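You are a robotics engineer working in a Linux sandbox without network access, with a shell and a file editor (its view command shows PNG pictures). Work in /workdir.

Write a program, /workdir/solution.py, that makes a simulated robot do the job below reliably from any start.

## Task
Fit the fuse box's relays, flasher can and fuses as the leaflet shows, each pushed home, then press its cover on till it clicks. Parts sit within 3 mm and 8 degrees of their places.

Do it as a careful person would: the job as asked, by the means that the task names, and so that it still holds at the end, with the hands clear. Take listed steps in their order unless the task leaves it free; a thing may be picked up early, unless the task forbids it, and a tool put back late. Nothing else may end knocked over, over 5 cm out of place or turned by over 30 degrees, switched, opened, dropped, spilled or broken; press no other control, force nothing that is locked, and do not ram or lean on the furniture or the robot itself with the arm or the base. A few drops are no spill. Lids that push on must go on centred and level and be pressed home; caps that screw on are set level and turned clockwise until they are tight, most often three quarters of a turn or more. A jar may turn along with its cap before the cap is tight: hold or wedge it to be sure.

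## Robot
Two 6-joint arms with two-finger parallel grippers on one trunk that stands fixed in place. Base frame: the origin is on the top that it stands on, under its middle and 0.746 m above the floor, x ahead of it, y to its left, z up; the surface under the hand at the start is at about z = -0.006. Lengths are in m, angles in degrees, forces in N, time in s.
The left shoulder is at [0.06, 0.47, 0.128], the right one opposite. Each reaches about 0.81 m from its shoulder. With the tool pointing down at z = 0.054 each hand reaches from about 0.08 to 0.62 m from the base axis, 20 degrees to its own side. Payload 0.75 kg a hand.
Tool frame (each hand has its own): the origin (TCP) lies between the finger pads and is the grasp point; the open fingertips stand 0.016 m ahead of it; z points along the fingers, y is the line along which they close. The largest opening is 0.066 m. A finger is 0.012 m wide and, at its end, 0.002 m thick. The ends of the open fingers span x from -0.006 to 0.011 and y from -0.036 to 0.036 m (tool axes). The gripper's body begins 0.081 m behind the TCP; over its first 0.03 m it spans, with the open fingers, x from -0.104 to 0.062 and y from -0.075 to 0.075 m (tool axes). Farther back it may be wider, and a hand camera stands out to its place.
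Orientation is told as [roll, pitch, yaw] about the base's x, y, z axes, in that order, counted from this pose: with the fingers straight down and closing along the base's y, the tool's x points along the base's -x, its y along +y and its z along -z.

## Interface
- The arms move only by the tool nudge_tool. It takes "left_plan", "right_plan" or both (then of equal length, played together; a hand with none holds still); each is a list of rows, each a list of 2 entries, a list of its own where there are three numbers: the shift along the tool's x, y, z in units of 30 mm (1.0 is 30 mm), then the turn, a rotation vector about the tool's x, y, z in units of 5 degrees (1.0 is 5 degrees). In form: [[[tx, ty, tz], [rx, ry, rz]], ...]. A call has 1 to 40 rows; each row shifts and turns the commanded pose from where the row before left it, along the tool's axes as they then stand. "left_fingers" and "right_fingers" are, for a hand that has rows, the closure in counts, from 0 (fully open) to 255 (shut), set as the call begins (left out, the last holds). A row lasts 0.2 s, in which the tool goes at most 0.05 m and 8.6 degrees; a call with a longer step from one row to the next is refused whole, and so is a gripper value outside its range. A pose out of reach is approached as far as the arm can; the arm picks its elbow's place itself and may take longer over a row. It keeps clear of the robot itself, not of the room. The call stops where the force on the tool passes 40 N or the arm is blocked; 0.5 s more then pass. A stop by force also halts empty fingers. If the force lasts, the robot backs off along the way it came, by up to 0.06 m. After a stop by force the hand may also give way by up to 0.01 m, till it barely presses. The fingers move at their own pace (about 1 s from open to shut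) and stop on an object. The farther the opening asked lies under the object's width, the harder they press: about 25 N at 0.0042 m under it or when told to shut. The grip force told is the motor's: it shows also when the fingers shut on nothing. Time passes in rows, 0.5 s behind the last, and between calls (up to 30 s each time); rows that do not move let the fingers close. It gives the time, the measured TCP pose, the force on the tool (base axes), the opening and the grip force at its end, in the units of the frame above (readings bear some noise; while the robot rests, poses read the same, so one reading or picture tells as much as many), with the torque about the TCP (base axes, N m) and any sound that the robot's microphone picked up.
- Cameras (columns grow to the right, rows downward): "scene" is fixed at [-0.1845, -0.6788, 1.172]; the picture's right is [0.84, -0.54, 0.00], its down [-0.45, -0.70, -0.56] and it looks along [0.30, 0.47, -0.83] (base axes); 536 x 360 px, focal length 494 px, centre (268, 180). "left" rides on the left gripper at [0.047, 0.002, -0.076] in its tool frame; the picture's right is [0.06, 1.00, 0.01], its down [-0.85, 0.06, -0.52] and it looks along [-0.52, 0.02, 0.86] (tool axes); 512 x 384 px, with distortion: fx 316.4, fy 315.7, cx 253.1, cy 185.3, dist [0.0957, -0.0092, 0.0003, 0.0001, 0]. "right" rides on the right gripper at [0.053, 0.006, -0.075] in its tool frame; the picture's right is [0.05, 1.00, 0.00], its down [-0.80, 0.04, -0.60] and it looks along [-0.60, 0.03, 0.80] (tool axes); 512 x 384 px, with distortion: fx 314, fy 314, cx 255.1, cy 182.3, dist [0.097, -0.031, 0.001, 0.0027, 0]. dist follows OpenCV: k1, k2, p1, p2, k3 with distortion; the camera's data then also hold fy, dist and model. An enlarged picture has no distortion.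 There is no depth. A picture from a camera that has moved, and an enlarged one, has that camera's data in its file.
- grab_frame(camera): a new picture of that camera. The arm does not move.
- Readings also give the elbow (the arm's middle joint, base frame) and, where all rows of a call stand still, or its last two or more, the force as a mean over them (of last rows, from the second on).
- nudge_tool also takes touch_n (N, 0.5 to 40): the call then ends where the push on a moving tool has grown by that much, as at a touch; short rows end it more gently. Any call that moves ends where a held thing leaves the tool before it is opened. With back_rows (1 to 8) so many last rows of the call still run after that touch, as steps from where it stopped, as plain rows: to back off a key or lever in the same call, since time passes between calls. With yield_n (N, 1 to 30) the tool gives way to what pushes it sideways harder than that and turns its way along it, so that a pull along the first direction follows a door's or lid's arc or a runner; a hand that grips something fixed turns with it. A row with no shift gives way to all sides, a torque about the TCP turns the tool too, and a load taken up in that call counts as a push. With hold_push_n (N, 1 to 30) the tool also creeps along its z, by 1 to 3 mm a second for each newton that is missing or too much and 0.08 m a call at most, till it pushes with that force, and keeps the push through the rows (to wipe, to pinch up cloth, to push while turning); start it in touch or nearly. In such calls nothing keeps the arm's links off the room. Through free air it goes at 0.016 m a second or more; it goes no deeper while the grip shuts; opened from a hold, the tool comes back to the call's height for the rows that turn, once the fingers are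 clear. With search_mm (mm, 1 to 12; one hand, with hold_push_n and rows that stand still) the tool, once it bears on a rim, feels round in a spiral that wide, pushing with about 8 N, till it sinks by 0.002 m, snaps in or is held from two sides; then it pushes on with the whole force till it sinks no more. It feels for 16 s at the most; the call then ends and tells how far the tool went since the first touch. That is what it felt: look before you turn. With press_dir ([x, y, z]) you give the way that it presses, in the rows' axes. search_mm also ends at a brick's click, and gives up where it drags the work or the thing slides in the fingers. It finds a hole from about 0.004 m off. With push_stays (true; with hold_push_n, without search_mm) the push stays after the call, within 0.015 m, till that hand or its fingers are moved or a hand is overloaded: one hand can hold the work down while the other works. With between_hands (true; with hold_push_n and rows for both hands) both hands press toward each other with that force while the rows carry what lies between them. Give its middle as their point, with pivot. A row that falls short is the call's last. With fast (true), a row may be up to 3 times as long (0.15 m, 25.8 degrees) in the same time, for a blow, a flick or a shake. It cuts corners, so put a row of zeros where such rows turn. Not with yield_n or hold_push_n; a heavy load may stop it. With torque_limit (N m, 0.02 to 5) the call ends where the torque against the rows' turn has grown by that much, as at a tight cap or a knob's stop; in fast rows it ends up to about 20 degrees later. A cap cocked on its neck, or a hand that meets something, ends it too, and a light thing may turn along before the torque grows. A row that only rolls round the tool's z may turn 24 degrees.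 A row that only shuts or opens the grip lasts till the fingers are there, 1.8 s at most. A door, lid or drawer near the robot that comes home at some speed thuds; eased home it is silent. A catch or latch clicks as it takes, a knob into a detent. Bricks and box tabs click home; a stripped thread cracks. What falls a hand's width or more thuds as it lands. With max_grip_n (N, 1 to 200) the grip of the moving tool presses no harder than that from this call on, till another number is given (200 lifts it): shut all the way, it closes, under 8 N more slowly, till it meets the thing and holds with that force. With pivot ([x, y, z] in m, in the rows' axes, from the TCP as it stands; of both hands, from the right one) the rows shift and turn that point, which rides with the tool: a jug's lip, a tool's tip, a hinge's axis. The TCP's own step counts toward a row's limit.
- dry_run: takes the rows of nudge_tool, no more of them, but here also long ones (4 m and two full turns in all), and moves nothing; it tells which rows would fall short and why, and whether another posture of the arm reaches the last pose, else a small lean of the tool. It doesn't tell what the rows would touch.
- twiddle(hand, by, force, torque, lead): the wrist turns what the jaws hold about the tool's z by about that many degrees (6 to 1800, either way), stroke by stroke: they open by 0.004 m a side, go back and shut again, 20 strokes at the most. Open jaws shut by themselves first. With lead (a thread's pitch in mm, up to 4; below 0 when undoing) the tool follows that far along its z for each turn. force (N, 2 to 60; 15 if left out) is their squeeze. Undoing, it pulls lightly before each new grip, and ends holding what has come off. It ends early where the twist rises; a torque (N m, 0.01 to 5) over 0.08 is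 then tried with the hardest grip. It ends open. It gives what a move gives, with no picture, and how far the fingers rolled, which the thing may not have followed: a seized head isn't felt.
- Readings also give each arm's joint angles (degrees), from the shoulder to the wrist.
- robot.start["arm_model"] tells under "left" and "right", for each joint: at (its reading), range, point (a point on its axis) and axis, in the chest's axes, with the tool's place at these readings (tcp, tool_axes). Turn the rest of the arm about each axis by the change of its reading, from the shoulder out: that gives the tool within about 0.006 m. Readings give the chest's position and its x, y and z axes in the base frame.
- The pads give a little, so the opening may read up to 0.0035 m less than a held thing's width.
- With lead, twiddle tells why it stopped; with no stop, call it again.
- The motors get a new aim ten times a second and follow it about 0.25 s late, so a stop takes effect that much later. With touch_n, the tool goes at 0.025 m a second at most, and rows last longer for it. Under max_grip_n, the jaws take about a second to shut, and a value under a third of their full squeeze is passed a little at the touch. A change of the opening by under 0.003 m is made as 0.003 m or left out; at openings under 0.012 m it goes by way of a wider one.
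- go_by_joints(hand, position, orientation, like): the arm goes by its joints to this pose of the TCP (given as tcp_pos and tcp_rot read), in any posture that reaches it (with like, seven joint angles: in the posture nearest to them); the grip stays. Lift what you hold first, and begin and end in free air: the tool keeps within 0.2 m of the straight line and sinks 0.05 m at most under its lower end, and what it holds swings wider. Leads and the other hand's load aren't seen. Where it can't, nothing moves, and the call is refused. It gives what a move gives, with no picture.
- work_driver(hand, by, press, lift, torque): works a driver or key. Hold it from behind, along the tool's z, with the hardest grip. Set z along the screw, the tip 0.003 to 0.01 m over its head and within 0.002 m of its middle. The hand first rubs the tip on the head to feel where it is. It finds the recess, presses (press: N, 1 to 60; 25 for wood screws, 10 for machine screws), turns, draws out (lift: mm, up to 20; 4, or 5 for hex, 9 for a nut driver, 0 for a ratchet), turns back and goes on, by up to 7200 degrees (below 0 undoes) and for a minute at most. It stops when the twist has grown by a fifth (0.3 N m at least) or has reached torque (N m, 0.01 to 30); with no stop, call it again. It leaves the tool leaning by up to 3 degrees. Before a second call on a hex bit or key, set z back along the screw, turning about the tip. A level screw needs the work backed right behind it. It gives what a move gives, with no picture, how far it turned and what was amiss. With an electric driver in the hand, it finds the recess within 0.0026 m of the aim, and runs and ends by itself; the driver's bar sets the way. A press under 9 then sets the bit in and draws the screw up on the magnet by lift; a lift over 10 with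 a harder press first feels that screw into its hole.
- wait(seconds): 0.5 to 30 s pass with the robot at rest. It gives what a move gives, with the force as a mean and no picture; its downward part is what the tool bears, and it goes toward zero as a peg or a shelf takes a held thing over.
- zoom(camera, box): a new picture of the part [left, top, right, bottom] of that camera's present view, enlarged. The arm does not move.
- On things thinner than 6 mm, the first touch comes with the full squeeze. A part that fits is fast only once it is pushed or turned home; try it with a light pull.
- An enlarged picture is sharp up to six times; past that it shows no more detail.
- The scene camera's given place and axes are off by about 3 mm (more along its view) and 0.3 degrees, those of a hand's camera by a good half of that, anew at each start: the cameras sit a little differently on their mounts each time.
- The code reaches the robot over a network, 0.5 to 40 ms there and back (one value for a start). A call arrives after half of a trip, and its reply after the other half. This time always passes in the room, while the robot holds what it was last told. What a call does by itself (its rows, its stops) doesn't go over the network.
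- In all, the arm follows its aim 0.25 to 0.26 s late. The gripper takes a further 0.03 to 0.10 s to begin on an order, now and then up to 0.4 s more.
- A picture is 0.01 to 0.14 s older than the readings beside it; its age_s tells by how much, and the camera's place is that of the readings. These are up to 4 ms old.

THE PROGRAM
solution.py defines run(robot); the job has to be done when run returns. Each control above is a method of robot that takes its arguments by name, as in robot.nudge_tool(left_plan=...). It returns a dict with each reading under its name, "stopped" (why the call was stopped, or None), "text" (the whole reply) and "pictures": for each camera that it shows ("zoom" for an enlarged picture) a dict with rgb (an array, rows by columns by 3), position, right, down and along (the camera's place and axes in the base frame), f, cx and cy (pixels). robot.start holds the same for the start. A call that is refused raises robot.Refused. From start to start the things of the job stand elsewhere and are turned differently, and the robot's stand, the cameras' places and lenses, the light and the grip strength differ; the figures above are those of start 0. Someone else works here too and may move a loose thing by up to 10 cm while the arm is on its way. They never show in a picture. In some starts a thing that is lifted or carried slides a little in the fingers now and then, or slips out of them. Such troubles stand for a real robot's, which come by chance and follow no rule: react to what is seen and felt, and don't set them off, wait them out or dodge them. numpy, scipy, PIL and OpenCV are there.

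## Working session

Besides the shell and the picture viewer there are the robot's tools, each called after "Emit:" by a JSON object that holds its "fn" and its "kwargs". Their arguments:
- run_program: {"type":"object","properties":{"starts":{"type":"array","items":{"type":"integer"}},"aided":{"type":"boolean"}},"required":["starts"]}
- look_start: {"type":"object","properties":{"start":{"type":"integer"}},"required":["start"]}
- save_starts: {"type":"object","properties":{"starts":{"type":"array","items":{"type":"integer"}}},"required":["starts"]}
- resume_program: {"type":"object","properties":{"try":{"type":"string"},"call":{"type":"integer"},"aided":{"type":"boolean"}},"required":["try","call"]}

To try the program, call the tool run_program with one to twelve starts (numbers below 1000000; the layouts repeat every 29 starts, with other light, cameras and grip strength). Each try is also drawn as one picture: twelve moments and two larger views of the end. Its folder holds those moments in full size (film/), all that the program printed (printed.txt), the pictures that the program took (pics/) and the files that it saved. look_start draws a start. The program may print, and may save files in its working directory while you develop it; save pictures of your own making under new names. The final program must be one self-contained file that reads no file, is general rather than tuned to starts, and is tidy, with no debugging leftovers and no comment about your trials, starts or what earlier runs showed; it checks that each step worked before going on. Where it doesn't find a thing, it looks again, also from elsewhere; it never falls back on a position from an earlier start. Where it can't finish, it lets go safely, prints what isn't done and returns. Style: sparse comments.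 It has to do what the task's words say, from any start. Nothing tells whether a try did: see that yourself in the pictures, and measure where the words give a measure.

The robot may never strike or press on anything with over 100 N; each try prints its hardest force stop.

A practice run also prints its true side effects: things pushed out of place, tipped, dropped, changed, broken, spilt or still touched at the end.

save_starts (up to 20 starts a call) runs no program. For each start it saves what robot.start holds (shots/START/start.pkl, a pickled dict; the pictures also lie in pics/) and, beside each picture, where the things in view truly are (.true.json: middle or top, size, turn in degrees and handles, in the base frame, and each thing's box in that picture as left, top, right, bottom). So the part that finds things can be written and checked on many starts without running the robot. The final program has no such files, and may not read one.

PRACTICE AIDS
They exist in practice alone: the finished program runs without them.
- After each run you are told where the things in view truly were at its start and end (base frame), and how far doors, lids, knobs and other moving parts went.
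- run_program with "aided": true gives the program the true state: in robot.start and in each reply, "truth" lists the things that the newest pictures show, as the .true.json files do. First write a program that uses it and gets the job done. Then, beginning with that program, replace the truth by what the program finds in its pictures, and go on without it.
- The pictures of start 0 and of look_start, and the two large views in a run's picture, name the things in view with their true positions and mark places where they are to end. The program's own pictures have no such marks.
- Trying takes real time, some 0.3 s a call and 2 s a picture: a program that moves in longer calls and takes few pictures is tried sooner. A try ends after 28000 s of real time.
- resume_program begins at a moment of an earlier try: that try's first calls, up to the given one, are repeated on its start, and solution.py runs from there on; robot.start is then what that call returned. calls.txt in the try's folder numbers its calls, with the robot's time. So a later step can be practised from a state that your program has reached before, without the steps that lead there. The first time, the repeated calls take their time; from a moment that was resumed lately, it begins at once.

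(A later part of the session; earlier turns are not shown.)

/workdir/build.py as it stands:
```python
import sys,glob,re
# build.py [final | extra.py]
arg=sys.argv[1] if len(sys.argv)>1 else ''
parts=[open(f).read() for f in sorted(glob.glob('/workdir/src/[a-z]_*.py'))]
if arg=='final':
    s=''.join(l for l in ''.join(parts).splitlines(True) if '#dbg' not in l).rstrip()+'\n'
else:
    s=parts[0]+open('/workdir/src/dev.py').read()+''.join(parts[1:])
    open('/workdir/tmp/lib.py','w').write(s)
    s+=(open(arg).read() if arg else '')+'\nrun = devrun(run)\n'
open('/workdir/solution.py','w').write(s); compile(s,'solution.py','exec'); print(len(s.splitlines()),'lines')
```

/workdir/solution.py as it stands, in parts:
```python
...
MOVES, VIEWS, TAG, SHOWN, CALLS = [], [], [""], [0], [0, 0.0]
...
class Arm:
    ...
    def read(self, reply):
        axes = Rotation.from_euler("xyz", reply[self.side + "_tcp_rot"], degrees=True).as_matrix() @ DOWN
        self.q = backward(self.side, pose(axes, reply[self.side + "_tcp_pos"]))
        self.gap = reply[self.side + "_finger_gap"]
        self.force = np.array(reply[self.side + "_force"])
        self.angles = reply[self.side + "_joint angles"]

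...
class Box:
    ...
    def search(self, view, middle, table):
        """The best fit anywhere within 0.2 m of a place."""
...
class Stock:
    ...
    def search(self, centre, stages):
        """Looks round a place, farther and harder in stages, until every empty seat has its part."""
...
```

Emit:
{"fn": "run_program", "kwargs": {"starts": [244,260,251,278,290,291,292,293,294,295,296,297], "aided": true}}

```text
start 244: the program ran to its end; ended at 939 s after 683 calls; force stops 0; side effects: none; picture: runs/030_start244/film.png
truly, at the start (base frame, m): fuse box middle [0.272, -0.035, 0.012], turned 85.0 degrees; red fuse middle [0.175, -0.069, 0.002], turned 34.0 degrees; yellow fuse middle [0.425, 0.309, 0.002], turned 83.0 degrees; yellow fuse middle [0.119, 0.049, 0.002], turned 134.0 degrees; green fuse middle [0.359, 0.271, 0.002], turned 168.0 degrees; blue fuse middle [0.288, 0.098, 0.002], turned -9.0 degrees; orange fuse middle [0.49, 0.09, 0.002], turned -106.0 degrees; green fuse middle [0.188, 0.094, 0.002], turned -12.0 degrees; yellow fuse middle [0.415, 0.101, 0.002], turned 133.0 degrees; orange fuse middle [0.13, 0.279, 0.002], turned 158.0 degrees; black relay middle [0.418, -0.181, 0.011], turned 180.0 degrees; white relay middle [0.476, -0.159, 0.011], turned 127.0 degrees; black relay middle [0.122, -0.129, 0.011], turned -88.0 degrees; flasher can middle [0.48, -0.046, 0.012], turned -88.0 degrees; black relay middle [0.154, -0.349, 0.011], turned -125.0 degrees; fuse box cover middle [0.388, -0.044, 0.027], turned -97.0 degrees
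truly, at the end (base frame, m): fuse box middle [0.27, -0.042, 0.012], turned 85.0 degrees; red fuse middle [0.285, -0.122, 0.031], turned 85.0 degrees; yellow fuse middle [0.288, -0.082, 0.031], turned 85.0 degrees; green fuse middle [0.29, -0.063, 0.031], turned 85.0 degrees; blue fuse middle [0.292, -0.043, 0.031], turned 85.0 degrees; orange fuse middle [0.293, -0.024, 0.031], turned 85.0 degrees; green fuse middle [0.294, -0.004, 0.031], turned 85.0 degrees; yellow fuse middle [0.287, -0.102, 0.031], turned 85.0 degrees; orange fuse middle [0.297, 0.035, 0.031], turned -95.0 degrees; black relay middle [0.241, -0.114, 0.033], turned 85.0 degrees; white relay middle [0.244, -0.077, 0.033], turned 85.0 degrees; black relay middle [0.247, -0.04, 0.034], turned -95.0 degrees; flasher can middle [0.25, -0.002, 0.036], turned -95.0 degrees; black relay middle [0.253, 0.035, 0.033], turned -95.0 degrees; fuse box cover middle [0.27, -0.042, 0.046], turned -94.0 degrees; routing fork middle [0.341, 0.444, 0.033], turned -100.0 degrees
Done: all parts are pushed home and the cover has clicked on.

start 260: the program ran to its end; ended at 921 s after 697 calls; force stops 0; side effects: none; picture: runs/030_start260/film.png
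truly, at the start (base frame, m): fuse box middle [0.249, -0.046, 0.013], turned -82.0 degrees; red fuse middle [0.44, 0.182, 0.002], turned -115.0 degrees; yellow fuse middle [0.274, 0.291, 0.002], turned 88.0 degrees; yellow fuse middle [0.304, 0.085, 0.002], turned -54.0 degrees; green fuse middle [0.13, 0.013, 0.002], turned -108.0 degrees; blue fuse middle [0.09, 0.287, 0.002], turned -6.0 degrees; orange fuse middle [0.406, 0.253, 0.002], turned 105.0 degrees; green fuse middle [0.322, 0.296, 0.002], turned -102.0 degrees; yellow fuse middle [0.08, 0.114, 0.002], turned -68.0 degrees; orange fuse middle [0.145, 0.087, 0.002], turned -102.0 degrees; black relay middle [0.045, -0.197, 0.012], turned -15.0 degrees; white relay middle [0.128, -0.169, 0.012], turned 18.0 degrees; black relay middle [0.436, -0.262, 0.012], turned 153.0 degrees; flasher can middle [0.391, -0.183, 0.012], turned -166.0 degrees; black relay middle [0.322, -0.334, 0.012], turned -37.0 degrees; fuse box cover middle [0.399, 0.005, 0.028], turned 90.0 degrees
truly, at the end (base frame, m): fuse box middle [0.248, -0.045, 0.013], turned -82.0 degrees; red fuse middle [0.216, 0.03, 0.032], turned -82.0 degrees; yellow fuse middle [0.221, -0.009, 0.031], turned 98.0 degrees; yellow fuse middle [0.219, 0.01, 0.032], turned 98.0 degrees; green fuse middle [0.232, -0.087, 0.031], turned 98.0 degrees; blue fuse middle [0.227, -0.048, 0.032], turned -82.0 degrees; orange fuse middle [0.229, -0.067, 0.032], turned 98.0 degrees; green fuse middle [0.224, -0.028, 0.031], turned 98.0 degrees; yellow fuse middle [0.235, -0.106, 0.031], turned 98.0 degrees; orange fuse middle [0.238, -0.125, 0.031], turned 98.0 degrees; black relay middle [0.26, 0.032, 0.034], turned -82.0 degrees; white relay middle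 [0.265, -0.004, 0.034], turned -82.0 degrees; black relay middle [0.282, -0.115, 0.033], turned 98.0 degrees; flasher can middle [0.277, -0.078, 0.036], turned 98.0 degrees; black relay middle [0.272, -0.041, 0.034], turned 98.0 degrees; fuse box cover middle [0.248, -0.045, 0.047], turned 98.0 degrees
Done: all parts are pushed home and the cover has clicked on.

start 251: the program ran to its end; ended at 1041 s after 742 calls; force stops 0; side effects: none; picture: runs/030_start251/film.png
truly, at the start (base frame, m): fuse box middle [0.203, -0.176, 0.008], turned -85.0 degrees; red fuse middle [0.355, -0.244, -0.002], turned -52.0 degrees; yellow fuse middle [0.155, 0.162, -0.002], turned -17.0 degrees; yellow fuse middle [0.472, -0.001, -0.002], turned 162.0 degrees; green fuse middle [0.088, 0.019, -0.002], turned 177.0 degrees; blue fuse middle [0.338, 0.178, -0.002], turned -67.0 degrees; orange fuse middle [0.175, -0.014, -0.002], turned 14.0 degrees; green fuse middle [0.416, -0.002, -0.002], turned -43.0 degrees; yellow fuse middle [0.286, -0.094, -0.002], turned 168.0 degrees; orange fuse middle [0.416, 0.16, -0.002], turned -50.0 degrees; black relay middle [0.467, -0.397, 0.008], turned -65.0 degrees; white relay middle [0.22, -0.426, 0.008], turned 97.0 degrees; black relay middle [0.282, -0.159, 0.008], turned -70.0 degrees; flasher can middle [0.327, -0.097, 0.008], turned 155.0 degrees; black relay middle [0.128, -0.3, 0.008], turned -127.0 degrees; fuse box cover middle [0.43, -0.182, 0.023], turned -81.0 degrees
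truly, at the end (base frame, m): fuse box middle [0.201, -0.183, 0.008], turned -84.0 degrees; red fuse middle [0.171, -0.108, 0.027], turned -84.0 degrees; yellow fuse middle [0.173, -0.127, 0.027], turned -84.0 degrees; yellow fuse middle [0.186, -0.243, 0.027], turned -84.0 degrees; green fuse middle [0.177, -0.166, 0.027], turned -84.0 degrees; blue fuse middle [0.18, -0.185, 0.027], turned -84.0 degrees; orange fuse middle [0.188, -0.262, 0.027], turned -84.0 degrees; green fuse middle [0.184, -0.224, 0.027], turned -84.0 degrees; yellow fuse middle [0.175, -0.147, 0.027], turned -84.0 degrees; orange fuse middle [0.182, -0.205, 0.027], turned -84.0 degrees; black relay middle [0.232, -0.254, 0.029], turned 96.0 degrees; white relay middle [0.219, -0.144, 0.029], turned 96.0 degrees; black relay middle [0.224, -0.18, 0.029], turned 96.0 degrees; flasher can middle [0.228, -0.217, 0.032], turned 96.0 degrees; black relay middle [0.216, -0.107, 0.029], turned 96.0 degrees; fuse box cover middle [0.201, -0.183, 0.042], turned 96.0 degrees
Setback: the fuse isn't where it lay.
Done: all parts are pushed home and the cover has clicked on.

start 278: the program ran to its end; ended at 1155 s after 816 calls; force stops 0; side effects: none; picture: runs/030_start278/film.png
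truly, at the start (base frame, m): fuse box middle [0.282, -0.239, 0.012], turned -158.0 degrees; red fuse middle [0.309, 0.064, 0.001], turned -2.0 degrees; yellow fuse middle [0.445, -0.055, 0.001], turned -175.0 degrees; yellow fuse middle [0.229, 0.012, 0.001], turned 15.0 degrees; green fuse middle [0.116, -0.128, 0.001], turned 3.0 degrees; blue fuse middle [0.034, -0.135, 0.001], turned 95.0 degrees; orange fuse middle [0.378, 0.101, 0.001], turned 172.0 degrees; green fuse middle [0.383, -0.067, 0.001], turned -111.0 degrees; yellow fuse middle [0.212, -0.379, 0.001], turned -176.0 degrees; orange fuse middle [0.075, 0.028, 0.001], turned 127.0 degrees; black relay middle [0.277, -0.374, 0.011], turned 149.0 degrees; white relay middle [0.265, -0.546, 0.011], turned -71.0 degrees; black relay middle [0.507, -0.402, 0.011], turned -159.0 degrees; flasher can middle [0.538, -0.468, 0.012], turned -143.0 degrees; black relay middle [0.365, -0.339, 0.011], turned -162.0 degrees; fuse box cover middle [0.464, -0.245, 0.028], turned 96.0 degrees
truly, at the end (base frame, m): fuse box middle [0.276, -0.245, 0.012], turned -157.0 degrees; red fuse middle [0.344, -0.192, 0.032], turned -157.0 degrees; yellow fuse middle [0.305, -0.208, 0.032], turned -157.0 degrees; yellow fuse middle [0.325, -0.2, 0.032], turned -157.0 degrees; green fuse middle [0.229, -0.24, 0.032], turned -157.0 degrees; blue fuse middle [0.267, -0.224, 0.032], turned -157.0 degrees; orange fuse middle [0.248, -0.232, 0.032], turned -157.0 degrees; green fuse middle [0.287, -0.216, 0.032], turned -157.0 degrees; yellow fuse middle [0.21, -0.248, 0.032], turned -157.0 degrees; orange fuse middle [0.191, -0.256, 0.032], turned -157.0 degrees; black relay middle [0.286, -0.268, 0.034], turned 23.0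 degrees; white relay middle [0.322, -0.253, 0.034], turned 23.0 degrees; black relay middle [0.213, -0.297, 0.034], turned 23.0 degrees; flasher can middle [0.249, -0.283, 0.037], turned 23.0 degrees; black relay middle [0.358, -0.237, 0.034], turned 23.0 degrees; fuse box cover middle [0.276, -0.245, 0.048], turned -157.0 degrees
Done: all parts are pushed home and the cover has clicked on.

start 290: the program ran to its end; ended at 1101 s after 788 calls; force stops 0; side effects: none; picture: runs/030_start290/film.png
truly, at the start (base frame, m): fuse box middle [0.269, -0.13, 0.008], turned -94.0 degrees; red fuse middle [0.408, 0.042, -0.002], turned 113.0 degrees; yellow fuse middle [0.316, 0.254, -0.002], turned 178.0 degrees; green fuse middle [0.17, 0.113, -0.002], turned -174.0 degrees; blue fuse middle [0.221, 0.186, -0.002], turned -77.0 degrees; orange fuse middle [0.291, 0.068, 0.017], turned 87.0 degrees; green fuse middle [0.494, 0.106, -0.002], turned 166.0 degrees; yellow fuse middle [0.127, -0.173, -0.002], turned -174.0 degrees; orange fuse middle [0.132, 0.061, -0.002], turned 162.0 degrees; black relay middle [0.043, -0.194, 0.007], turned -157.0 degrees; white relay middle [0.417, -0.281, 0.007], turned -8.0 degrees; black relay middle [0.035, -0.265, 0.007], turned -142.0 degrees; flasher can middle [0.138, -0.079, 0.008], turned 124.0 degrees; black relay middle [0.356, -0.3, 0.007], turned -153.0 degrees; fuse box cover middle [0.401, -0.122, 0.023], turned 86.0 degrees; fuse block middle [0.292, 0.106, 0.003], turned -93.0 degrees
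truly, at the end (base frame, m): fuse box middle [0.266, -0.133, 0.008], turned -94.0 degrees; red fuse middle [0.25, -0.052, 0.027], turned -94.0 degrees; yellow fuse middle [0.249, -0.072, 0.027], turned -94.0 degrees; yellow fuse middle [0.24, -0.191, 0.027], turned -94.0 degrees; green fuse middle [0.246, -0.112, 0.027], turned -94.0 degrees; blue fuse middle [0.244, -0.132, 0.027], turned -94.0 degrees; orange fuse middle [0.242, -0.151, 0.027], turned 86.0 degrees; green fuse middle [0.242, -0.171, 0.027], turned -94.0 degrees; yellow fuse middle [0.247, -0.092, 0.027], turned -94.0 degrees; orange fuse middle [0.238, -0.211, 0.027], turned -94.0 degrees; black relay middle [0.295, -0.06, 0.029], turned 86.0 degrees; white relay middle [0.292, -0.097, 0.03], turned 86.0 degrees; black relay middle [0.284, -0.21, 0.029], turned 86.0 degrees; flasher can middle [0.287, -0.173, 0.032], turned 86.0 degrees; black relay middle [0.289, -0.135, 0.029], turned 86.0 degrees; fuse box cover middle [0.266, -0.133, 0.043], turned -94.0 degrees
Done: all parts are pushed home and the cover has clicked on.

start 291: the program ran to its end; ended at 997 s after 701 calls; force stops 0; side effects: none; picture: runs/030_start291/film.png
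truly, at the start (base frame, m): fuse box middle [0.231, -0.01, 0.015], turned -93.0 degrees; red fuse middle [0.471, 0.079, 0.004], turned -34.0 degrees; yellow fuse middle [0.124, 0.34, 0.004], turned -57.0 degrees; yellow fuse middle [0.413, 0.104, 0.004], turned -134.0 degrees; green fuse middle [0.304, 0.294, 0.004], turned 125.0 degrees; blue fuse middle [0.311, 0.107, 0.004], turned -114.0 degrees; orange fuse middle [0.18, 0.198, 0.004], turned -78.0 degrees; green fuse middle [0.419, 0.336, 0.004], turned -108.0 degrees; yellow fuse middle [0.126, 0.261, 0.004], turned 104.0 degrees; orange fuse middle [0.437, 0.213, 0.004], turned -151.0 degrees; black relay middle [0.071, -0.298, 0.014], turned 67.0 degrees; white relay middle [0.095, -0.15, 0.014], turned 72.0 degrees; black relay middle [0.03, -0.16, 0.014], turned -110.0 degrees; flasher can middle [0.101, -0.077, 0.014], turned -134.0 degrees; black relay middle [0.086, -0.002, 0.014], turned 145.0 degrees; fuse box cover middle [0.395, -0.046, 0.03], turned 76.0 degrees
truly, at the end (base frame, m): fuse box middle [0.23, -0.014, 0.015], turned -93.0 degrees; red fuse middle [0.21, 0.069, 0.034], turned -93.0 degrees; yellow fuse middle [0.209, 0.049, 0.034], turned -93.0 degrees; yellow fuse middle [0.204, -0.076, 0.034], turned -93.0 degrees; green fuse middle [0.205, -0.055, 0.034], turned -93.0 degrees; blue fuse middle [0.207, -0.013, 0.035], turned -93.0 degrees; green fuse middle [0.208, 0.007, 0.034], turned -93.0 degrees; yellow fuse middle [0.209, 0.028, 0.034], turned -93.0 degrees; orange fuse middle [0.207, -0.034, 0.034], turned -93.0 degrees; white relay middle [0.255, 0.024, 0.037], turned -93.0 degrees; black relay middle [0.254, -0.016, 0.036], turned -93.0 degrees; flasher can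 middle [0.253, -0.055, 0.039], turned 87.0 degrees; black relay middle [0.257, 0.063, 0.037], turned -93.0 degrees; fuse box cover middle [0.23, -0.014, 0.051], turned -92.0 degrees; routing fork middle [0.313, 0.43, 0.038], turned -90.0 degrees; green connector holder middle [0.384, 0.43, 0.029], turned 0.0 degrees
Done: all parts are pushed home and the cover has clicked on.

start 292: the program ran to its end; ended at 935 s after 680 calls; force stops 0; side effects: none; picture: runs/030_start292/film.png
truly, at the start (base frame, m): fuse box middle [0.27, -0.031, 0.009], turned -98.0 degrees; red fuse middle [0.115, 0.083, -0.002], turned -79.0 degrees; yellow fuse middle [0.109, -0.02, -0.002], turned 33.0 degrees; yellow fuse middle [0.03, 0.108, -0.002], turned -147.0 degrees; green fuse middle [0.432, 0.172, -0.002], turned 61.0 degrees; blue fuse middle [0.104, 0.158, -0.002], turned -79.0 degrees; orange fuse middle [0.387, 0.111, -0.002], turned -100.0 degrees; green fuse middle [0.193, 0.301, -0.002], turned -50.0 degrees; yellow fuse middle [0.371, 0.25, -0.002], turned -135.0 degrees; orange fuse middle [0.325, 0.341, -0.002], turned 13.0 degrees; white relay middle [0.134, 0.031, 0.008], turned 15.0 degrees; black relay middle [0.437, -0.261, 0.008], turned -92.0 degrees; flasher can middle [0.251, -0.343, 0.009], turned 136.0 degrees; black relay middle [0.415, -0.325, 0.008], turned 111.0 degrees; fuse box cover middle [0.396, -0.043, 0.025], turned -101.0 degrees; fuse block middle [0.265, 0.185, 0.005], turned -91.0 degrees
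truly, at the end (base frame, m): fuse box middle [0.268, -0.033, 0.009], turned -98.0 degrees; red fuse middle [0.256, 0.053, 0.03], turned 82.0 degrees; yellow fuse middle [0.253, 0.032, 0.029], turned -98.0 degrees; yellow fuse middle [0.25, 0.011, 0.029], turned -98.0 degrees; green fuse middle [0.239, -0.072, 0.029], turned 82.0 degrees; blue fuse middle [0.244, -0.03, 0.029], turned 82.0 degrees; orange fuse middle [0.242, -0.051, 0.029], turned 82.0 degrees; green fuse middle [0.247, -0.01, 0.029], turned 82.0 degrees; yellow fuse middle [0.236, -0.093, 0.029], turned 82.0 degrees; orange fuse middle [0.233, -0.113, 0.03], turned 82.0 degrees; black relay middle [0.281, -0.116, 0.032], turned -98.0 degrees; white relay middle [0.297, 0.003, 0.032], turned 82.0 degrees; black relay middle [0.293, -0.037, 0.032], turned 82.0 degrees; flasher can middle [0.287, -0.076, 0.034], turned 82.0 degrees; black relay middle [0.302, 0.042, 0.032], turned 82.0 degrees; fuse box cover middle [0.268, -0.033, 0.046], turned 83.0 degrees
Done: all parts are pushed home and the cover has clicked on.

start 293: the program ran to its end; ended at 960 s after 690 calls; force stops 0; side effects: none; picture: runs/030_start293/film.png
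truly, at the start (base frame, m): fuse box middle [0.275, -0.058, 0.012], turned -93.0 degrees; red fuse middle [0.276, 0.338, 0.001], turned 41.0 degrees; yellow fuse middle [0.365, 0.281, 0.001], turned 146.0 degrees; yellow fuse middle [0.209, 0.056, 0.001], turned -24.0 degrees; green fuse middle [0.121, 0.016, 0.001], turned 104.0 degrees; blue fuse middle [0.146, 0.057, 0.001], turned -27.0 degrees; orange fuse middle [0.434, 0.161, 0.001], turned -24.0 degrees; green fuse middle [0.512, 0.149, 0.001], turned 174.0 degrees; yellow fuse middle [0.181, -0.093, 0.001], turned -175.0 degrees; orange fuse middle [0.455, 0.101, 0.001], turned -129.0 degrees; black relay middle [0.148, -0.144, 0.011], turned 108.0 degrees; white relay middle [0.044, -0.197, 0.011], turned 78.0 degrees; black relay middle [0.445, -0.189, 0.011], turned -167.0 degrees; flasher can middle [0.254, -0.324, 0.011], turned -72.0 degrees; black relay middle [0.131, -0.054, 0.011], turned 143.0 degrees; fuse box cover middle [0.407, -0.053, 0.027], turned -105.0 degrees
truly, at the end (base frame, m): fuse box middle [0.274, -0.059, 0.012], turned -93.0 degrees; red fuse middle [0.256, 0.021, 0.03], turned -93.0 degrees; yellow fuse middle [0.254, -0.018, 0.03], turned -93.0 degrees; yellow fuse middle [0.249, -0.117, 0.031], turned 87.0 degrees; green fuse middle [0.253, -0.038, 0.03], turned 87.0 degrees; blue fuse middle [0.252, -0.058, 0.03], turned -93.0 degrees; orange fuse middle [0.248, -0.137, 0.031], turned 87.0 degrees; green fuse middle [0.251, -0.097, 0.031], turned 87.0 degrees; yellow fuse middle [0.255, 0.002, 0.03], turned 87.0 degrees; orange fuse middle [0.251, -0.077, 0.03], turned 87.0 degrees; black relay middle [0.297, -0.06, 0.032], turned 87.0 degrees; white relay middle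 [0.299, -0.023, 0.033], turned -93.0 degrees; black relay middle [0.301, 0.015, 0.033], turned -93.0 degrees; flasher can middle [0.294, -0.098, 0.035], turned 87.0 degrees; black relay middle [0.293, -0.135, 0.033], turned 87.0 degrees; fuse box cover middle [0.274, -0.059, 0.046], turned 87.0 degrees
Setback: the fuse isn't where it lay.
Done: all parts are pushed home and the cover has clicked on.

start 294: the program ran to its end; ended at 883 s after 635 calls; force stops 0; side effects: none; picture: runs/030_start294/film.png
truly, at the start (base frame, m): fuse box middle [0.206, -0.023, 0.007], turned 2.0 degrees; red fuse middle [0.285, 0.241, -0.004], turned -159.0 degrees; yellow fuse middle [0.122, -0.157, -0.004], turned -116.0 degrees; yellow fuse middle [0.364, 0.14, -0.004], turned -140.0 degrees; green fuse middle [0.494, 0.134, -0.004], turned 77.0 degrees; blue fuse middle [0.379, 0.076, -0.004], turned -84.0 degrees; orange fuse middle [0.156, 0.16, -0.004], turned 8.0 degrees; green fuse middle [0.149, 0.263, -0.004], turned -106.0 degrees; yellow fuse middle [0.372, 0.229, -0.004], turned 76.0 degrees; orange fuse middle [0.134, 0.089, -0.004], turned -116.0 degrees; black relay middle [0.373, -0.424, 0.006], turned 73.0 degrees; white relay middle [0.317, -0.139, 0.006], turned -46.0 degrees; black relay middle [0.126, -0.269, 0.006], turned -69.0 degrees; flasher can middle [0.363, -0.343, 0.006], turned -80.0 degrees; black relay middle [0.479, -0.231, 0.006], turned 66.0 degrees; fuse box cover middle [0.398, -0.062, 0.023], turned -79.0 degrees
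truly, at the end (base frame, m): fuse box middle [0.202, -0.026, 0.007], turned 2.0 degrees; red fuse middle [0.12, -0.053, 0.027], turned -178.0 degrees; yellow fuse middle [0.162, -0.051, 0.027], turned -178.0 degrees; yellow fuse middle [0.266, -0.047, 0.027], turned 2.0 degrees; green fuse middle [0.245, -0.047, 0.027], turned 2.0 degrees; blue fuse middle [0.203, -0.049, 0.027], turned 2.0 degrees; orange fuse middle [0.286, -0.046, 0.027], turned 2.0 degrees; green fuse middle [0.182, -0.05, 0.027], turned 2.0 degrees; yellow fuse middle [0.141, -0.052, 0.027], turned -178.0 degrees; orange fuse middle [0.224, -0.048, 0.027], turned 2.0 degrees; black relay middle [0.28, 0.002, 0.029], turned 2.0 degrees; white relay middle [0.162, -0.003, 0.029], turned -178.0 degrees; black relay middle [0.201, -0.002, 0.029], turned 2.0 degrees; flasher can middle [0.241, 0.001, 0.031], turned 2.0 degrees; black relay middle [0.122, -0.005, 0.029], turned -178.0 degrees; fuse box cover middle [0.202, -0.026, 0.043], turned -178.0 degrees
Done: all parts are pushed home and the cover has clicked on.

start 295: the program ran to its end; ended at 1056 s after 758 calls; force stops 0; side effects: none; picture: runs/030_start295/film.png
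truly, at the start (base frame, m): fuse box middle [0.257, -0.015, 0.006], turned -89.0 degrees; red fuse middle [0.464, 0.111, -0.005], turned -102.0 degrees; yellow fuse middle [0.386, 0.149, -0.005], turned -101.0 degrees; yellow fuse middle [0.212, 0.278, -0.005], turned -5.0 degrees; green fuse middle [0.489, 0.025, -0.005], turned -80.0 degrees; blue fuse middle [0.333, 0.354, -0.005], turned 89.0 degrees; orange fuse middle [0.259, 0.28, -0.005], turned 112.0 degrees; green fuse middle [0.116, 0.163, -0.005], turned 102.0 degrees; yellow fuse middle [0.451, 0.196, -0.005], turned -74.0 degrees; orange fuse middle [0.199, 0.153, -0.005], turned 32.0 degrees; black relay middle [0.418, -0.221, 0.005], turned 135.0 degrees; white relay middle [0.034, -0.27, 0.005], turned -12.0 degrees; black relay middle [0.132, -0.002, 0.005], turned -155.0 degrees; flasher can middle [0.127, -0.128, 0.005], turned 3.0 degrees; black relay middle [0.367, -0.275, 0.005], turned -96.0 degrees; fuse box cover middle [0.394, -0.024, 0.021], turned -88.0 degrees
truly, at the end (base frame, m): fuse box middle [0.253, -0.021, 0.006], turned -88.0 degrees; red fuse middle [0.229, 0.058, 0.025], turned -88.0 degrees; yellow fuse middle [0.233, -0.082, 0.024], turned -88.0 degrees; yellow fuse middle [0.23, 0.018, 0.025], turned -88.0 degrees; green fuse middle [0.23, -0.002, 0.025], turned 92.0 degrees; blue fuse middle [0.231, -0.022, 0.025], turned -88.0 degrees; orange fuse middle [0.231, -0.042, 0.025], turned 92.0 degrees; green fuse middle [0.232, -0.062, 0.024], turned -88.0 degrees; yellow fuse middle [0.229, 0.038, 0.025], turned -88.0 degrees; black relay middle [0.279, -0.097, 0.027], turned 92.0 degrees; white relay middle [0.275, 0.017, 0.027], turned -88.0 degrees; black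 relay middle [0.277, -0.021, 0.027], turned -88.0 degrees; flasher can middle [0.278, -0.059, 0.029], turned -88.0 degrees; black relay middle [0.274, 0.055, 0.027], turned -88.0 degrees; fuse box cover middle [0.253, -0.021, 0.04], turned 91.0 degrees; routing fork middle [0.327, 0.42, 0.03], turned -70.0 degrees
Done: all parts are pushed home and the cover has clicked on.

start 296: the program ran to its end; ended at 911 s after 664 calls; force stops 0; side effects: none; picture: runs/030_start296/film.png
truly, at the start (base frame, m): fuse box middle [0.201, 0.002, 0.01], turned -148.0 degrees; red fuse middle [0.47, 0.133, -0.001], turned -174.0 degrees; yellow fuse middle [0.496, 0.057, -0.001], turned -44.0 degrees; green fuse middle [0.278, 0.26, -0.001], turned -108.0 degrees; blue fuse middle [0.41, 0.125, -0.001], turned 116.0 degrees; orange fuse middle [0.385, 0.256, -0.001], turned -59.0 degrees; green fuse middle [0.493, -0.097, -0.001], turned 50.0 degrees; yellow fuse middle [0.182, 0.183, -0.001], turned 48.0 degrees; orange fuse middle [0.466, 0.262, -0.001], turned -116.0 degrees; black relay middle [0.464, -0.171, 0.009], turned 18.0 degrees; white relay middle [0.103, -0.139, 0.009], turned 32.0 degrees; black relay middle [0.012, -0.13, 0.009], turned -35.0 degrees; flasher can middle [0.293, -0.323, 0.009], turned 173.0 degrees; black relay middle [0.377, -0.187, 0.009], turned -166.0 degrees; fuse box cover middle [0.39, -0.055, 0.025], turned -95.0 degrees; relay block middle [0.255, -0.237, 0.005], turned -97.0 degrees
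truly, at the end (base frame, m): fuse box middle [0.199, 0.002, 0.01], turned -148.0 degrees; red fuse middle [0.255, 0.061, 0.028], turned -148.0 degrees; yellow fuse middle [0.222, 0.04, 0.028], turned -148.0 degrees; green fuse middle [0.205, 0.03, 0.028], turned -148.0 degrees; blue fuse middle [0.188, 0.02, 0.028], turned -148.0 degrees; orange fuse middle [0.172, 0.009, 0.028], turned -148.0 degrees; green fuse middle [0.154, 0.0, 0.029], turned 32.0 degrees; yellow fuse middle [0.138, -0.011, 0.028], turned -148.0 degrees; orange fuse middle [0.122, -0.022, 0.028], turned -148.0 degrees; black relay middle [0.211, -0.018, 0.03], turned -148.0 degrees; white relay middle [0.243, 0.002, 0.031], turned -148.0 degrees; black relay middle [0.275, 0.022, 0.031], turned -148.0 degrees; flasher can middle [0.18, -0.038, 0.033], turned -148.0 degrees; black relay middle [0.148, -0.057, 0.031], turned -148.0 degrees; fuse box cover middle [0.199, 0.002, 0.044], turned 32.0 degrees; routing fork middle [0.364, 0.403, 0.033], turned -86.0 degrees
Done: all parts are pushed home and the cover has clicked on.

start 297: the program ran to its end; ended at 1048 s after 743 calls; force stops 0; side effects: none; picture: runs/030_start297/film.png
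truly, at the start (base frame, m): fuse box middle [0.258, -0.102, 0.008], turned -87.0 degrees; red fuse middle [0.384, 0.157, -0.003], turned -176.0 degrees; yellow fuse middle [0.323, 0.048, -0.003], turned -5.0 degrees; yellow fuse middle [0.088, -0.073, -0.003], turned -80.0 degrees; green fuse middle [0.398, 0.104, -0.003], turned -15.0 degrees; blue fuse middle [0.166, -0.022, -0.003], turned -14.0 degrees; orange fuse middle [0.328, 0.239, -0.003], turned -88.0 degrees; green fuse middle [0.398, 0.209, -0.003], turned -38.0 degrees; yellow fuse middle [0.102, 0.131, -0.003], turned 127.0 degrees; orange fuse middle [0.116, 0.191, -0.003], turned 12.0 degrees; black relay middle [0.037, -0.223, 0.007], turned -105.0 degrees; white relay middle [0.423, -0.204, 0.007], turned -26.0 degrees; black relay middle [0.287, -0.403, 0.007], turned 29.0 degrees; flasher can middle [0.143, -0.129, 0.007], turned 40.0 degrees; black relay middle [0.074, -0.162, 0.007], turned 48.0 degrees; fuse box cover middle [0.428, -0.045, 0.023], turned -92.0 degrees
truly, at the end (base frame, m): fuse box middle [0.257, -0.102, 0.008], turned -87.0 degrees; red fuse middle [0.231, -0.024, 0.027], turned -87.0 degrees; yellow fuse middle [0.233, -0.064, 0.027], turned -87.0 degrees; yellow fuse middle [0.238, -0.163, 0.027], turned 93.0 degrees; green fuse middle [0.237, -0.143, 0.027], turned -87.0 degrees; blue fuse middle [0.235, -0.104, 0.027], turned -87.0 degrees; orange fuse middle [0.239, -0.183, 0.027], turned -87.0 degrees; green fuse middle [0.234, -0.084, 0.028], turned 93.0 degrees; yellow fuse middle [0.232, -0.044, 0.027], turned -87.0 degrees; orange fuse middle [0.236, -0.123, 0.027], turned -87.0 degrees; black relay middle [0.276, -0.026, 0.029], turned -87.0 degrees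; white relay middle [0.278, -0.063, 0.029], turned 93.0 degrees; black relay middle [0.284, -0.177, 0.029], turned 93.0 degrees; flasher can middle [0.282, -0.139, 0.032], turned 93.0 degrees; black relay middle [0.28, -0.101, 0.029], turned 93.0 degrees; fuse box cover middle [0.257, -0.102, 0.042], turned 93.0 degrees
Setback: the relay isn't where it lay.
Setback: the fuse slid in the fingers.
Setback: the fuse slid in the fingers.
Done: all parts are pushed home and the cover has clicked on.
```

```bash
cd /workdir && cp -r src tmp/src_030 && python build.py final && python - <<'E'
import ast,re,collections,builtins
s=open('/workdir/solution.py').read(); t=ast.parse(s)
words=collections.Counter(re.findall(r'[A-Za-z_]\w*',s))
defs=[n.name for n in ast.walk(t) if isinstance(n,(ast.FunctionDef,ast.ClassDef))]
print('once',[d for d in defs if words[d]==1])
stores=collections.Counter(); loads=collections.Counter()
for n in ast.walk(t):
    if isinstance(n,ast.Attribute): (stores if isinstance(n.ctx,ast.Store) else loads)[n.attr]+=1
print('attr never read',[a for a in stores if not loads[a]])
top={x.id for n in t.body if isinstance(n,ast.Assign) for x in ast.walk(n) if isinstance(x,ast.Name) and isinstance(x.ctx,ast.Store)}
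print('const once',[c for c in top if words[c]==1])
imports={(a.asname or a.name).split('.')[0] for n in t.body if isinstance(n,(ast.Import,ast.ImportFrom)) for a in n.names}
print('imports unused',[i for i in imports if words[i]==1])
known=top|imports|{n.name for n in t.body if isinstance(n,(ast.FunctionDef,ast.ClassDef))}|set(dir(builtins))
funcs=[n for n in t.body if isinstance(n,ast.FunctionDef)]+[m for n in t.body if isinstance(n,ast.ClassDef) for m in n.body if isinstance(m,ast.FunctionDef)]
for f in funcs:
    st={x.id for x in ast.walk(f) if isinstance(x,ast.Name) and isinstance(x.ctx,ast.Store)}|{x.arg for x in ast.walk(f) if isinstance(x,ast.arg)}|{x.name for x in ast.walk(f) if isinstance(x,(ast.FunctionDef,ast.ExceptHandler)) and x is not f}
    ld={x.id for x in ast.walk(f) if isinstance(x,ast.Name) and isinstance(x.ctx,ast.Load)}
    if st-ld-{'_','self',None}: print('unused in',f.name,st-ld-{'_','self',None})
    if ld-st-known: print('UNDEFINED in',f.name,ld-st-known)
print('long',sum(len(l)>130 for l in s.splitlines()),sum(len(l)>120 for l in s.splitlines()),max(map(len,s.splitlines())))
print([l.strip() for l in s.splitlines() if '#' in l and '-----' not in l])
print([l.strip()[:70] for l in s.splitlines() if re.search(r'\b(open|print|log|show|TAG|truth)\b\s*[\(\[]',l) and 'np.log' not in l])
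E
sed -n 1,170p solution.py
```

```text
2084 lines
once ['run']
attr never read ['information']
const once []
imports unused []
long 9 37 141
['SLACK = np.array([0.15, 0.76, 0.38, 0.12, 0.15, 0.12])  # degrees by which each joint trails its aim', 'JITTER = np.array([0.05, 0.1, 0.2, 0.2, 0.2, 0.25])  # degrees by which it misses by chance', 'GIVE = np.array([0.3, 0.145, 0.15, 0.6, 0.6, 2.0])  # degrees per N m', 'TOUCH = 7.0  # N of upward force that mean a touch, not friction', '# The robot keeps its fingertips, reckoned wide open, out of these balls round its feet.', 'CLUTTER = 0.07  # height of the loose things on the table', 'LANE = 0.43  # half the width of the table that this job takes up', "SPAN = 0.585  # half the width of the robot's stand; beyond both there may be furniture", "# Edge on, a fuse's outline says little; its print shows the least slide.", 'self.stock.remove(part, part.middle)  # should this try fail too, the part is looked at afresh', '# Hands that point too much the same way would touch, so the taker leans off.']
['print(f"Setback: {trouble}.")', 'print(f"Not done: seats {\', \'.join(empty)} are empty (1 to 5 take rela', 'print("Not done: all parts are fitted, but the cover hasn\'t clicked on', 'print("Done: all parts are pushed home and the cover has clicked on.")']
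"""Fits relays, flasher can and fuses into the fuse box as its leaflet shows, then presses the cover on."""
import contextlib
import copy
import functools
import itertools

import cv2
import numpy as np
from scipy.optimize import linear_sum_assignment
from scipy.spatial import ConvexHull
from scipy.spatial.transform import Rotation

MM = 0.001
X, Y, Z = np.eye(3)


# ---------------------------------------------------------------- poses

def rot(degrees):
    return cv2.Rodrigues(np.radians(np.asarray(degrees, float)))[0]


def about(axis, degrees):
    """Rotations about one axis, for an array of angles."""
    K, angle = np.cross(np.eye(3), axis), np.radians(degrees)[..., None, None]
    return np.eye(3) + np.sin(angle) * K + (1 - np.cos(angle)) * (K @ K)


def rotvec(R):
    return np.degrees(Rotation.from_matrix(R[:3, :3]).as_rotvec())


def pose(R=None, p=None):
    T = np.eye(4)
    if R is not None:
        T[:3, :3] = R[:3, :3]
    if p is not None:
        T[:3, 3] = p
    return T


def shift(p):
    return pose(p=p)


def turn(degrees, centre=(0, 0, 0)):
    R = rot(degrees)
    return pose(R, centre - R @ centre)


def inv(T):
    return pose(T[:3, :3].T, -T[:3, :3].T @ T[:3, 3])


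def apply(T, points):
    return np.asarray(points, float) @ T[:3, :3].T + T[:3, 3]


def norm(v):
    return np.linalg.norm(v, axis=-1)


def unit(v):
    v = np.asarray(v, float)
    return v / np.maximum(norm(v), 1e-12)[..., None]


def swing(a, b):
    """The least rotation that takes direction a to direction b."""
    axis = np.cross(a, b)
    return rot(unit(axis) * np.degrees(np.arctan2(norm(axis), np.dot(a, b))))


def heading(v):
    return np.degrees(np.arctan2(v[1], v[0]))


def wrap(angle, period=360):
    return (angle + period / 2) % period - period / 2


def apart(A, B):
    """Distance (m) and angle (degrees) between two poses."""
    return norm(A[:3, 3] - B[:3, 3]), norm(rotvec(A[:3, :3].T @ B[:3, :3]))


def deviation(A, B, point=(0, 0, 0)):
    """Shift (m) of a point that rides with the pose, and turn (radians), from pose B to pose A."""
    return np.r_[apply(A, point) - apply(B, point), np.radians(rotvec(A[:3, :3] @ B[:3, :3].T))]


def outside_by(excess):
    """Distance from a solid, given the distances beyond its faces that are square to each other; negative inside."""
    return norm(excess.clip(0)) + excess.max(-1).clip(None, 0)


def distance_from(frame, half, points):
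    return outside_by(np.abs(apply(inv(frame), points)) - half)


def bounds(T, corners):
    """The block (frame, half sizes) round some corners that are given in the frame T."""
    low, high = corners.min(0), corners.max(0)
    return T @ shift((low + high) / 2), (high - low) / 2


def blend(A, B, t):
    return pose(A[:3, :3] @ rot(t * rotvec(A[:3, :3].T @ B[:3, :3])), (1 - t) * A[:3, 3] + t * B[:3, 3])


# ---------------------------------------------------------------- shapes

class Shape:
    """Points on the edges of convex solids; sizes are given in mm and scaled."""

    def __init__(self, scale, spacing):
        self.unit, self.spacing = scale * MM, spacing
        self.rows, self.solids, self.corners = [], [], []

    def edge(self, a, b, face1, face2, radius=0.0, mode="any", dark=(0, 0, 0), tag=0, spacing=None):
        """mode: 'any' is seen with either face, 'outline' with one, 'both' with both."""
        a, b = np.array(a, float), np.array(b, float)
        n = max(1, int(round(norm(b - a) / (spacing or self.spacing))))
        kind = ("any", "outline", "both").index(mode)
        for t in (np.arange(n) + 0.5) / n:
            self.rows.append(np.r_[(a + t * (b - a)) * self.unit, unit(b - a), unit(face1), unit(face2), dark,
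                                   radius * self.unit, kind, len(self.solids), tag])

    def solid(self, corners):
        corners = np.array(corners, float) * self.unit
        self.solids.append(np.unique(ConvexHull(corners).equations.round(7), axis=0))
        self.corners.append(corners)

    def block(self, low, high, radius=0.0, skip=(), **marks):
        ends = np.array([np.add(low, radius), np.subtract(high, radius)], float)
        for along in range(3):
            u, v = (along + 1) % 3, (along + 2) % 3
            for i in (0, 1):
                for j in (0, 1):
                    if (u, i) in skip or (v, j) in skip:
                        continue
                    a, b = ends[0].copy(), ends[1].copy()
                    a[u] = b[u] = ends[i, u]
                    a[v] = b[v] = ends[j, v]
                    self.edge(a, b, np.eye(3)[u] * (2 * i - 1), np.eye(3)[v] * (2 * j - 1), radius, **marks)
        self.solid([(x, y, z) for x in (low[0], high[0]) for y in (low[1], high[1]) for z in (low[2], high[2])])

    def drum(self, r, low, high, radius=0.0, sides=40):
        ring = [rot(Z * 360 * k / sides) @ X for k in range(sides + 2)]
        for a, b, c in zip(ring, ring[1:], ring[2:]):
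            for z, face, bend in ((low, -Z, 0.0), (high - radius, Z, radius)):
                self.edge(a * (r - bend) + Z * z, b * (r - bend) + Z * z, a + b, face, bend)
            self.edge(b * r + Z * low, b * r + Z * (high - radius), a + b, b + c, mode="outline")
        self.solid([a * r + Z * z for a in ring[:sides:2] for z in (low, high)])

    def include(self, part, place):
        """Adds a part that stands at a place: its body, and a selection of its upper edges."""
        rows = np.array(part.rows)[part.point[:, 2] > 0.7 * part.hull[:, 2].max()][::round(self.spacing / part.spacing + 0.1)]
        rows[:, :3] += place
        rows[:, -2] += len(self.solids)
        self.rows += list(rows)
        for planes, corners in zip(part.solids, part.corners):
            if corners[:, 2].max() > 0:
                self.solids.append(np.c_[planes[:, :3], planes[:, 3] - planes[:, :3] @ place])
                self.corners.append(corners + place)

    def done(self, centre=None):
        rows = np.array(self.rows)
        self.point, self.tangent, self.face1, self.face2, self.dark = np.split(rows[:, :15], 5, axis=1)
        self.radius, self.mode, self.owner, self.tag = rows[:, 15:].T
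```

```bash
cd /workdir && cat src/h_leaflet.py; grep -h "NOTE" runs/030*/log.txt | cut -c1-100; grep -h "cpu" runs/030*/log.txt
```

```text
# ---------------------------------------------------------------- the leaflet

SHEET, PLAN, PLAN_SCALE = np.array([210, 149.5, 0]), np.array([151.5, -83, 0]), 0.42
LEAN = 60


def rectangle(shape, middle, half, **marks):
    for out, along in ((X * half[0], Y * half[1]), (Y * half[1], X * half[0])):
        for sign in (-1, 1):
            shape.edge(middle + sign * out - along, middle + sign * out + along, Z, Z, **marks)


def sheet_shape():
    shape = Shape(1, 10)
    rectangle(shape, 0, SHEET)
    rectangle(shape, PLAN, np.array([107, 51]) * PLAN_SCALE, spacing=3)
    for x in (-101, 0, 101):
        shape.edge((x, -142, 0), (x, 118, 0), Z, Z, spacing=15)
    shape.edge((-202, -12, 0), (202, -12, 0), Z, Z, spacing=15)
    return shape.done(np.zeros(3))


def plan_shape():
    """The finished box as the leaflet draws it from above."""
    shape = Shape(PLAN_SCALE, 4)
    rectangle(shape, 0, (107, 51), spacing=8)
    rectangle(shape, 0, (35, 7))
    for x, y in SEATS[5:]:
        rectangle(shape, np.array([x, y, 0]), (4.5, 14.6))
    return shape.done(np.zeros(3))


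def find_sheet(view, spot):
    shape, guesses = sheet_shape(), []
    for yaw in range(-35, 36, 5):
        plane = pose(rot(Z * (yaw - 90)) @ rot(X * LEAN), spot)
        poses = [shift((spot - view.camera[:3, 3]) * (k - 1)) @ plane for k in np.geomspace(0.65, 1.4, 24)]
        guesses += slide(view.facing(plane, (0.55, 0.3), 600), shape, poses, 0.33, 0.005, 2)
    guesses = sorted(guesses, key=lambda guess: -guess[0])[:5]
    return max((refine(view, shape, T, belief(0.05, [2, 2, 5]), 0.006) for _, T, _ in guesses), key=lambda fit: fit.score)


def mean_colour(view, points):
    uv = view.project(points)
    seen = view.shows(uv)
    return np.median(sample(view.rgb, uv)[seen], axis=0) if seen.mean() > 0.6 else None


def hue(rgb):
    """Hue (degrees) and saturation of a colour."""
    return cv2.cvtColor(np.float32([[rgb]]), cv2.COLOR_RGB2HSV)[0, 0, :2]


def read_plan(view, T):
    """The kind and colour of the part in each seat; None if the drawing can't be read."""
    def colour(middle, offsets):
        points = np.add(middle, list(offsets))
        return mean_colour(view, apply(T, np.c_[points, 0 * points[:, 0]] * PLAN_SCALE * MM))

    ring = [(s * r * a, s * r * b) for s in (-1, 1) for r in (10, 11, 12) for a, b in ((1, 0), (0, 1))]
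    paper = colour((0, 0), itertools.product(range(-90, 91, 15), (-62, 62)))
    deck = colour((0, 0), itertools.product((-85, -70, -55, 55, 70, 85), (-3, 0, 3)))
    sides = [colour(seat, ring) for seat in SEATS[:5]]
    corners = [colour(seat, itertools.product((-12.3, -11.7, 11.7, 12.3), repeat=2)) for seat in SEATS[:5]]
    fuses = [colour(seat, itertools.product((-1.5, 0, 1.5), range(-10, 11, 2))) for seat in SEATS[5:]]
    if any(c is None for c in [paper, deck] + sides + corners + fuses) or min(hue(c / paper)[1] for c in fuses) < 0.25:
        return None
    plan = []
    for side, corner in zip(sides, corners):
        light = side.sum() > deck.sum()
        plan.append(("can" if light and 2 * corner.sum() < (side + deck).sum() else "relay", side / paper))
    return plan + [("fuse", c / paper) for c in fuses]


def read_leaflet(room, arms):
    for y in (-0.15, -0.3, 0.0, 0.15, -0.22, -0.08, -0.42, 0.3):
        arm, spot = arms[y < 0.1], np.array([0.63, y, room.table + 0.12])
        if not room.visit(arm, spot, (0.48, 0.43, 0.38), sight_lines((52, 60), (-15, 0, 15)), -0.15):
            continue
        view = arm.look()
        sheet, eye = find_sheet(view, spot), view.camera[:3, 3]
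        show(view, [(sheet_shape(), sheet.T)], f"sheet {sheet.score:.2f}")  #dbg
        if sheet.score < 0.65:
            continue
        scale = (room.table - eye[2]) / (apply(sheet.T, -Y * SHEET * MM)[2] - eye[2])
        frame = pose(sheet.T, eye + scale * (sheet.T[:3, 3] - eye))
        middle = apply(frame, PLAN * scale * MM)
        for arm, headings in itertools.product((arm, arm.other), ((-10, 0, 10), (-30, 30))):
            if room.visit(arm, middle, (0.4, 0.45, 0.35), sight_lines((45, 55), headings), -0.2):
                view = arm.look(middle, 0.055)
                eye = view.camera[:3, 3]
                fit = track(view, plan_shape(), pose(frame, eye + (middle - eye) / scale), belief(0.015, 3), 0.015)
                show(view, [(plan_shape(), fit.T)], f"plan {fit.score:.2f}")  #dbg
                plan = read_plan(view, fit.T) if fit.score > 0.65 else None
                if plan:
                    room.leaflet = frame @ shift(-Z * 0.06), SHEET * scale * MM + Z * 0.06
                    room.middle = frame[1, 3]
                    log("plan", [(k[0], *(hue(c) * [1, 100]).astype(int).tolist(), int(c.max() * 100)) for k, c in plan])  #dbg
                    return plan
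    raise Trouble("the leaflet couldn't be read")


[289 421s] NOTE no snap True [-2.03  0.62 -5.01]
[315 453s] NOTE no snap True [-1.45 -1.72 -5.35]
[683 939s] cpu 90.8512 wall 1432.5176 22:04:58
[742 1041s] cpu 103.2235 wall 1672.5163 22:09:29
[697 921s] cpu 99.3727 wall 1424.0052 22:04:52
[816 1155s] cpu 120.3117 wall 1769.3217 22:10:04
[788 1101s] cpu 127.1681 wall 1731.2075 22:09:35
[701 997s] cpu 103.3235 wall 1533.659 22:07:22
[680 935s] cpu 96.0529 wall 1443.3541 22:06:07
[690 960s] cpu 106.809 wall 1509.5094 22:06:57
[635 883s] cpu 86.4086 wall 1370.241 22:04:08
[758 1056s] cpu 112.2839 wall 1608.289 22:07:56
[664 911s] cpu 89.6141 wall 1448.7766 22:04:51
[743 1048s] cpu 105.7312 wall 1632.5153 22:07:56
```

```bash
cd /workdir && for f in src/[a-z]_*.py; do awk -v f=$(basename $f) 'length>124 && $0 !~ /#dbg/ {print f": "$0}' $f; done
```

```text
b_shape.py:         rows = np.array(part.rows)[part.point[:, 2] > 0.7 * part.hull[:, 2].max()][::round(self.spacing / part.spacing + 0.1)]
e_room.py:             return np.array([self.clearance(arm, q, arm.other.q, True), self.headroom(arm, q) + MARGIN, self.berth(arm, q) / 4 + MARGIN])
f_box.py:         arms = {arm: (v[:6], arm.bracket @ pose(rot(v[9:]), v[6:9] * MM)) for arm, v in zip(self.arms, x[7:].reshape(-1, 12))}
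f_box.py:             self.x -= np.linalg.solve(J @ J.T + np.diag(self.spread ** -2.0), J @ (rows * weight).ravel() + self.x / self.spread ** 2)
f_box.py:         pool = np.vstack([room.viewpoints(arm, box.T[:3, 3], d, sight_lines((0, 25, 45)), -0.25) for d in (0.2, 0.25, 0.31)])
f_box.py:         traits = np.c_[pool[:, :5] * [2, 1, 0.7, 1, 1], 35 * np.cos(np.radians(pool[:, 5])), 35 * np.sin(np.radians(pool[:, 5]))]
g_part.py:         return self.unit * (14 if self.kind == "cover" else 6.8 if self.kind == "fuse" and abs(self.closing(end)[0]) > 0.7 else 28)
g_part.py:         return [grasp(point * self.unit, approach, sign * self.closing(end)) for point, approach in ways for sign in (1, -1)]
i_find.py:         sway, leeway = (np.interp(aim, (0, 23, 45, 60, 120), row) for row in ((1, 0.75, 0.65, 0.65, 0.7), (13, 12, 13, 13, 45)))
i_find.py:             return part.score + 2 * self.box.holds(part, seat) + (0.03 * max(4 - self.tries(part), 1) if seat == first else 0)
i_find.py:             if not kinds or margin < 0.019 or norm(place[:2] - centre) > radius + 0.03 or self.known(view, arm, place, blocks):
i_find.py:                 for arm in survey(self.room, self.arms, CELLS[away < radius], 1 / (0.3 * min(radius, 1) + away[away < radius]) ** 3):
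j_hands.py:         return np.min([distance_from(*block, points) for block in blocks] + [foam.distance(points) for foam in self.foam], axis=0)
j_hands.py:         options = [(k, part.resting(rot(Z * yaw) @ swing(up, Z) @ axes, spot)) for k, spot in enumerate(spots) for yaw in range(0, 360, 45)]
j_hands.py:         fit = max((refine(view, part.shape, turn(Y * angle * doubt, TIP) @ part.held, prior, 0.002, part.held) for angle in (0, -3, 3)),
j_hands.py:                 self.planner.foam = self.planner.foam[-1:] + [Foam(arm.look(), self.room.table + FOAM * part.unit, self.stock.parts)]
j_hands.py:         fit = part.find_blades(view, track(view, part.shape, part.held, prior, 0.004 + 0.002 * k, np.outer(range(-2 * k, 2 * k + 1), 4 * Y)))
k_job.py: NUDGES = np.array([(0, 0), (0, 0), (0, 1.8), (0, -1.8), (1.5, 0), (-1.5, 0), (0, 0), (0, 3.2), (0, -3.2), (2.8, 0), (-2.8, 0)]) * MM
k_job.py:         for seats in (sorted(range(5), key=lambda seat: self.stock.plan[seat][0] == "can"), (5, 6, 7), (8, 9, 10), (11, 12, 13)):
```

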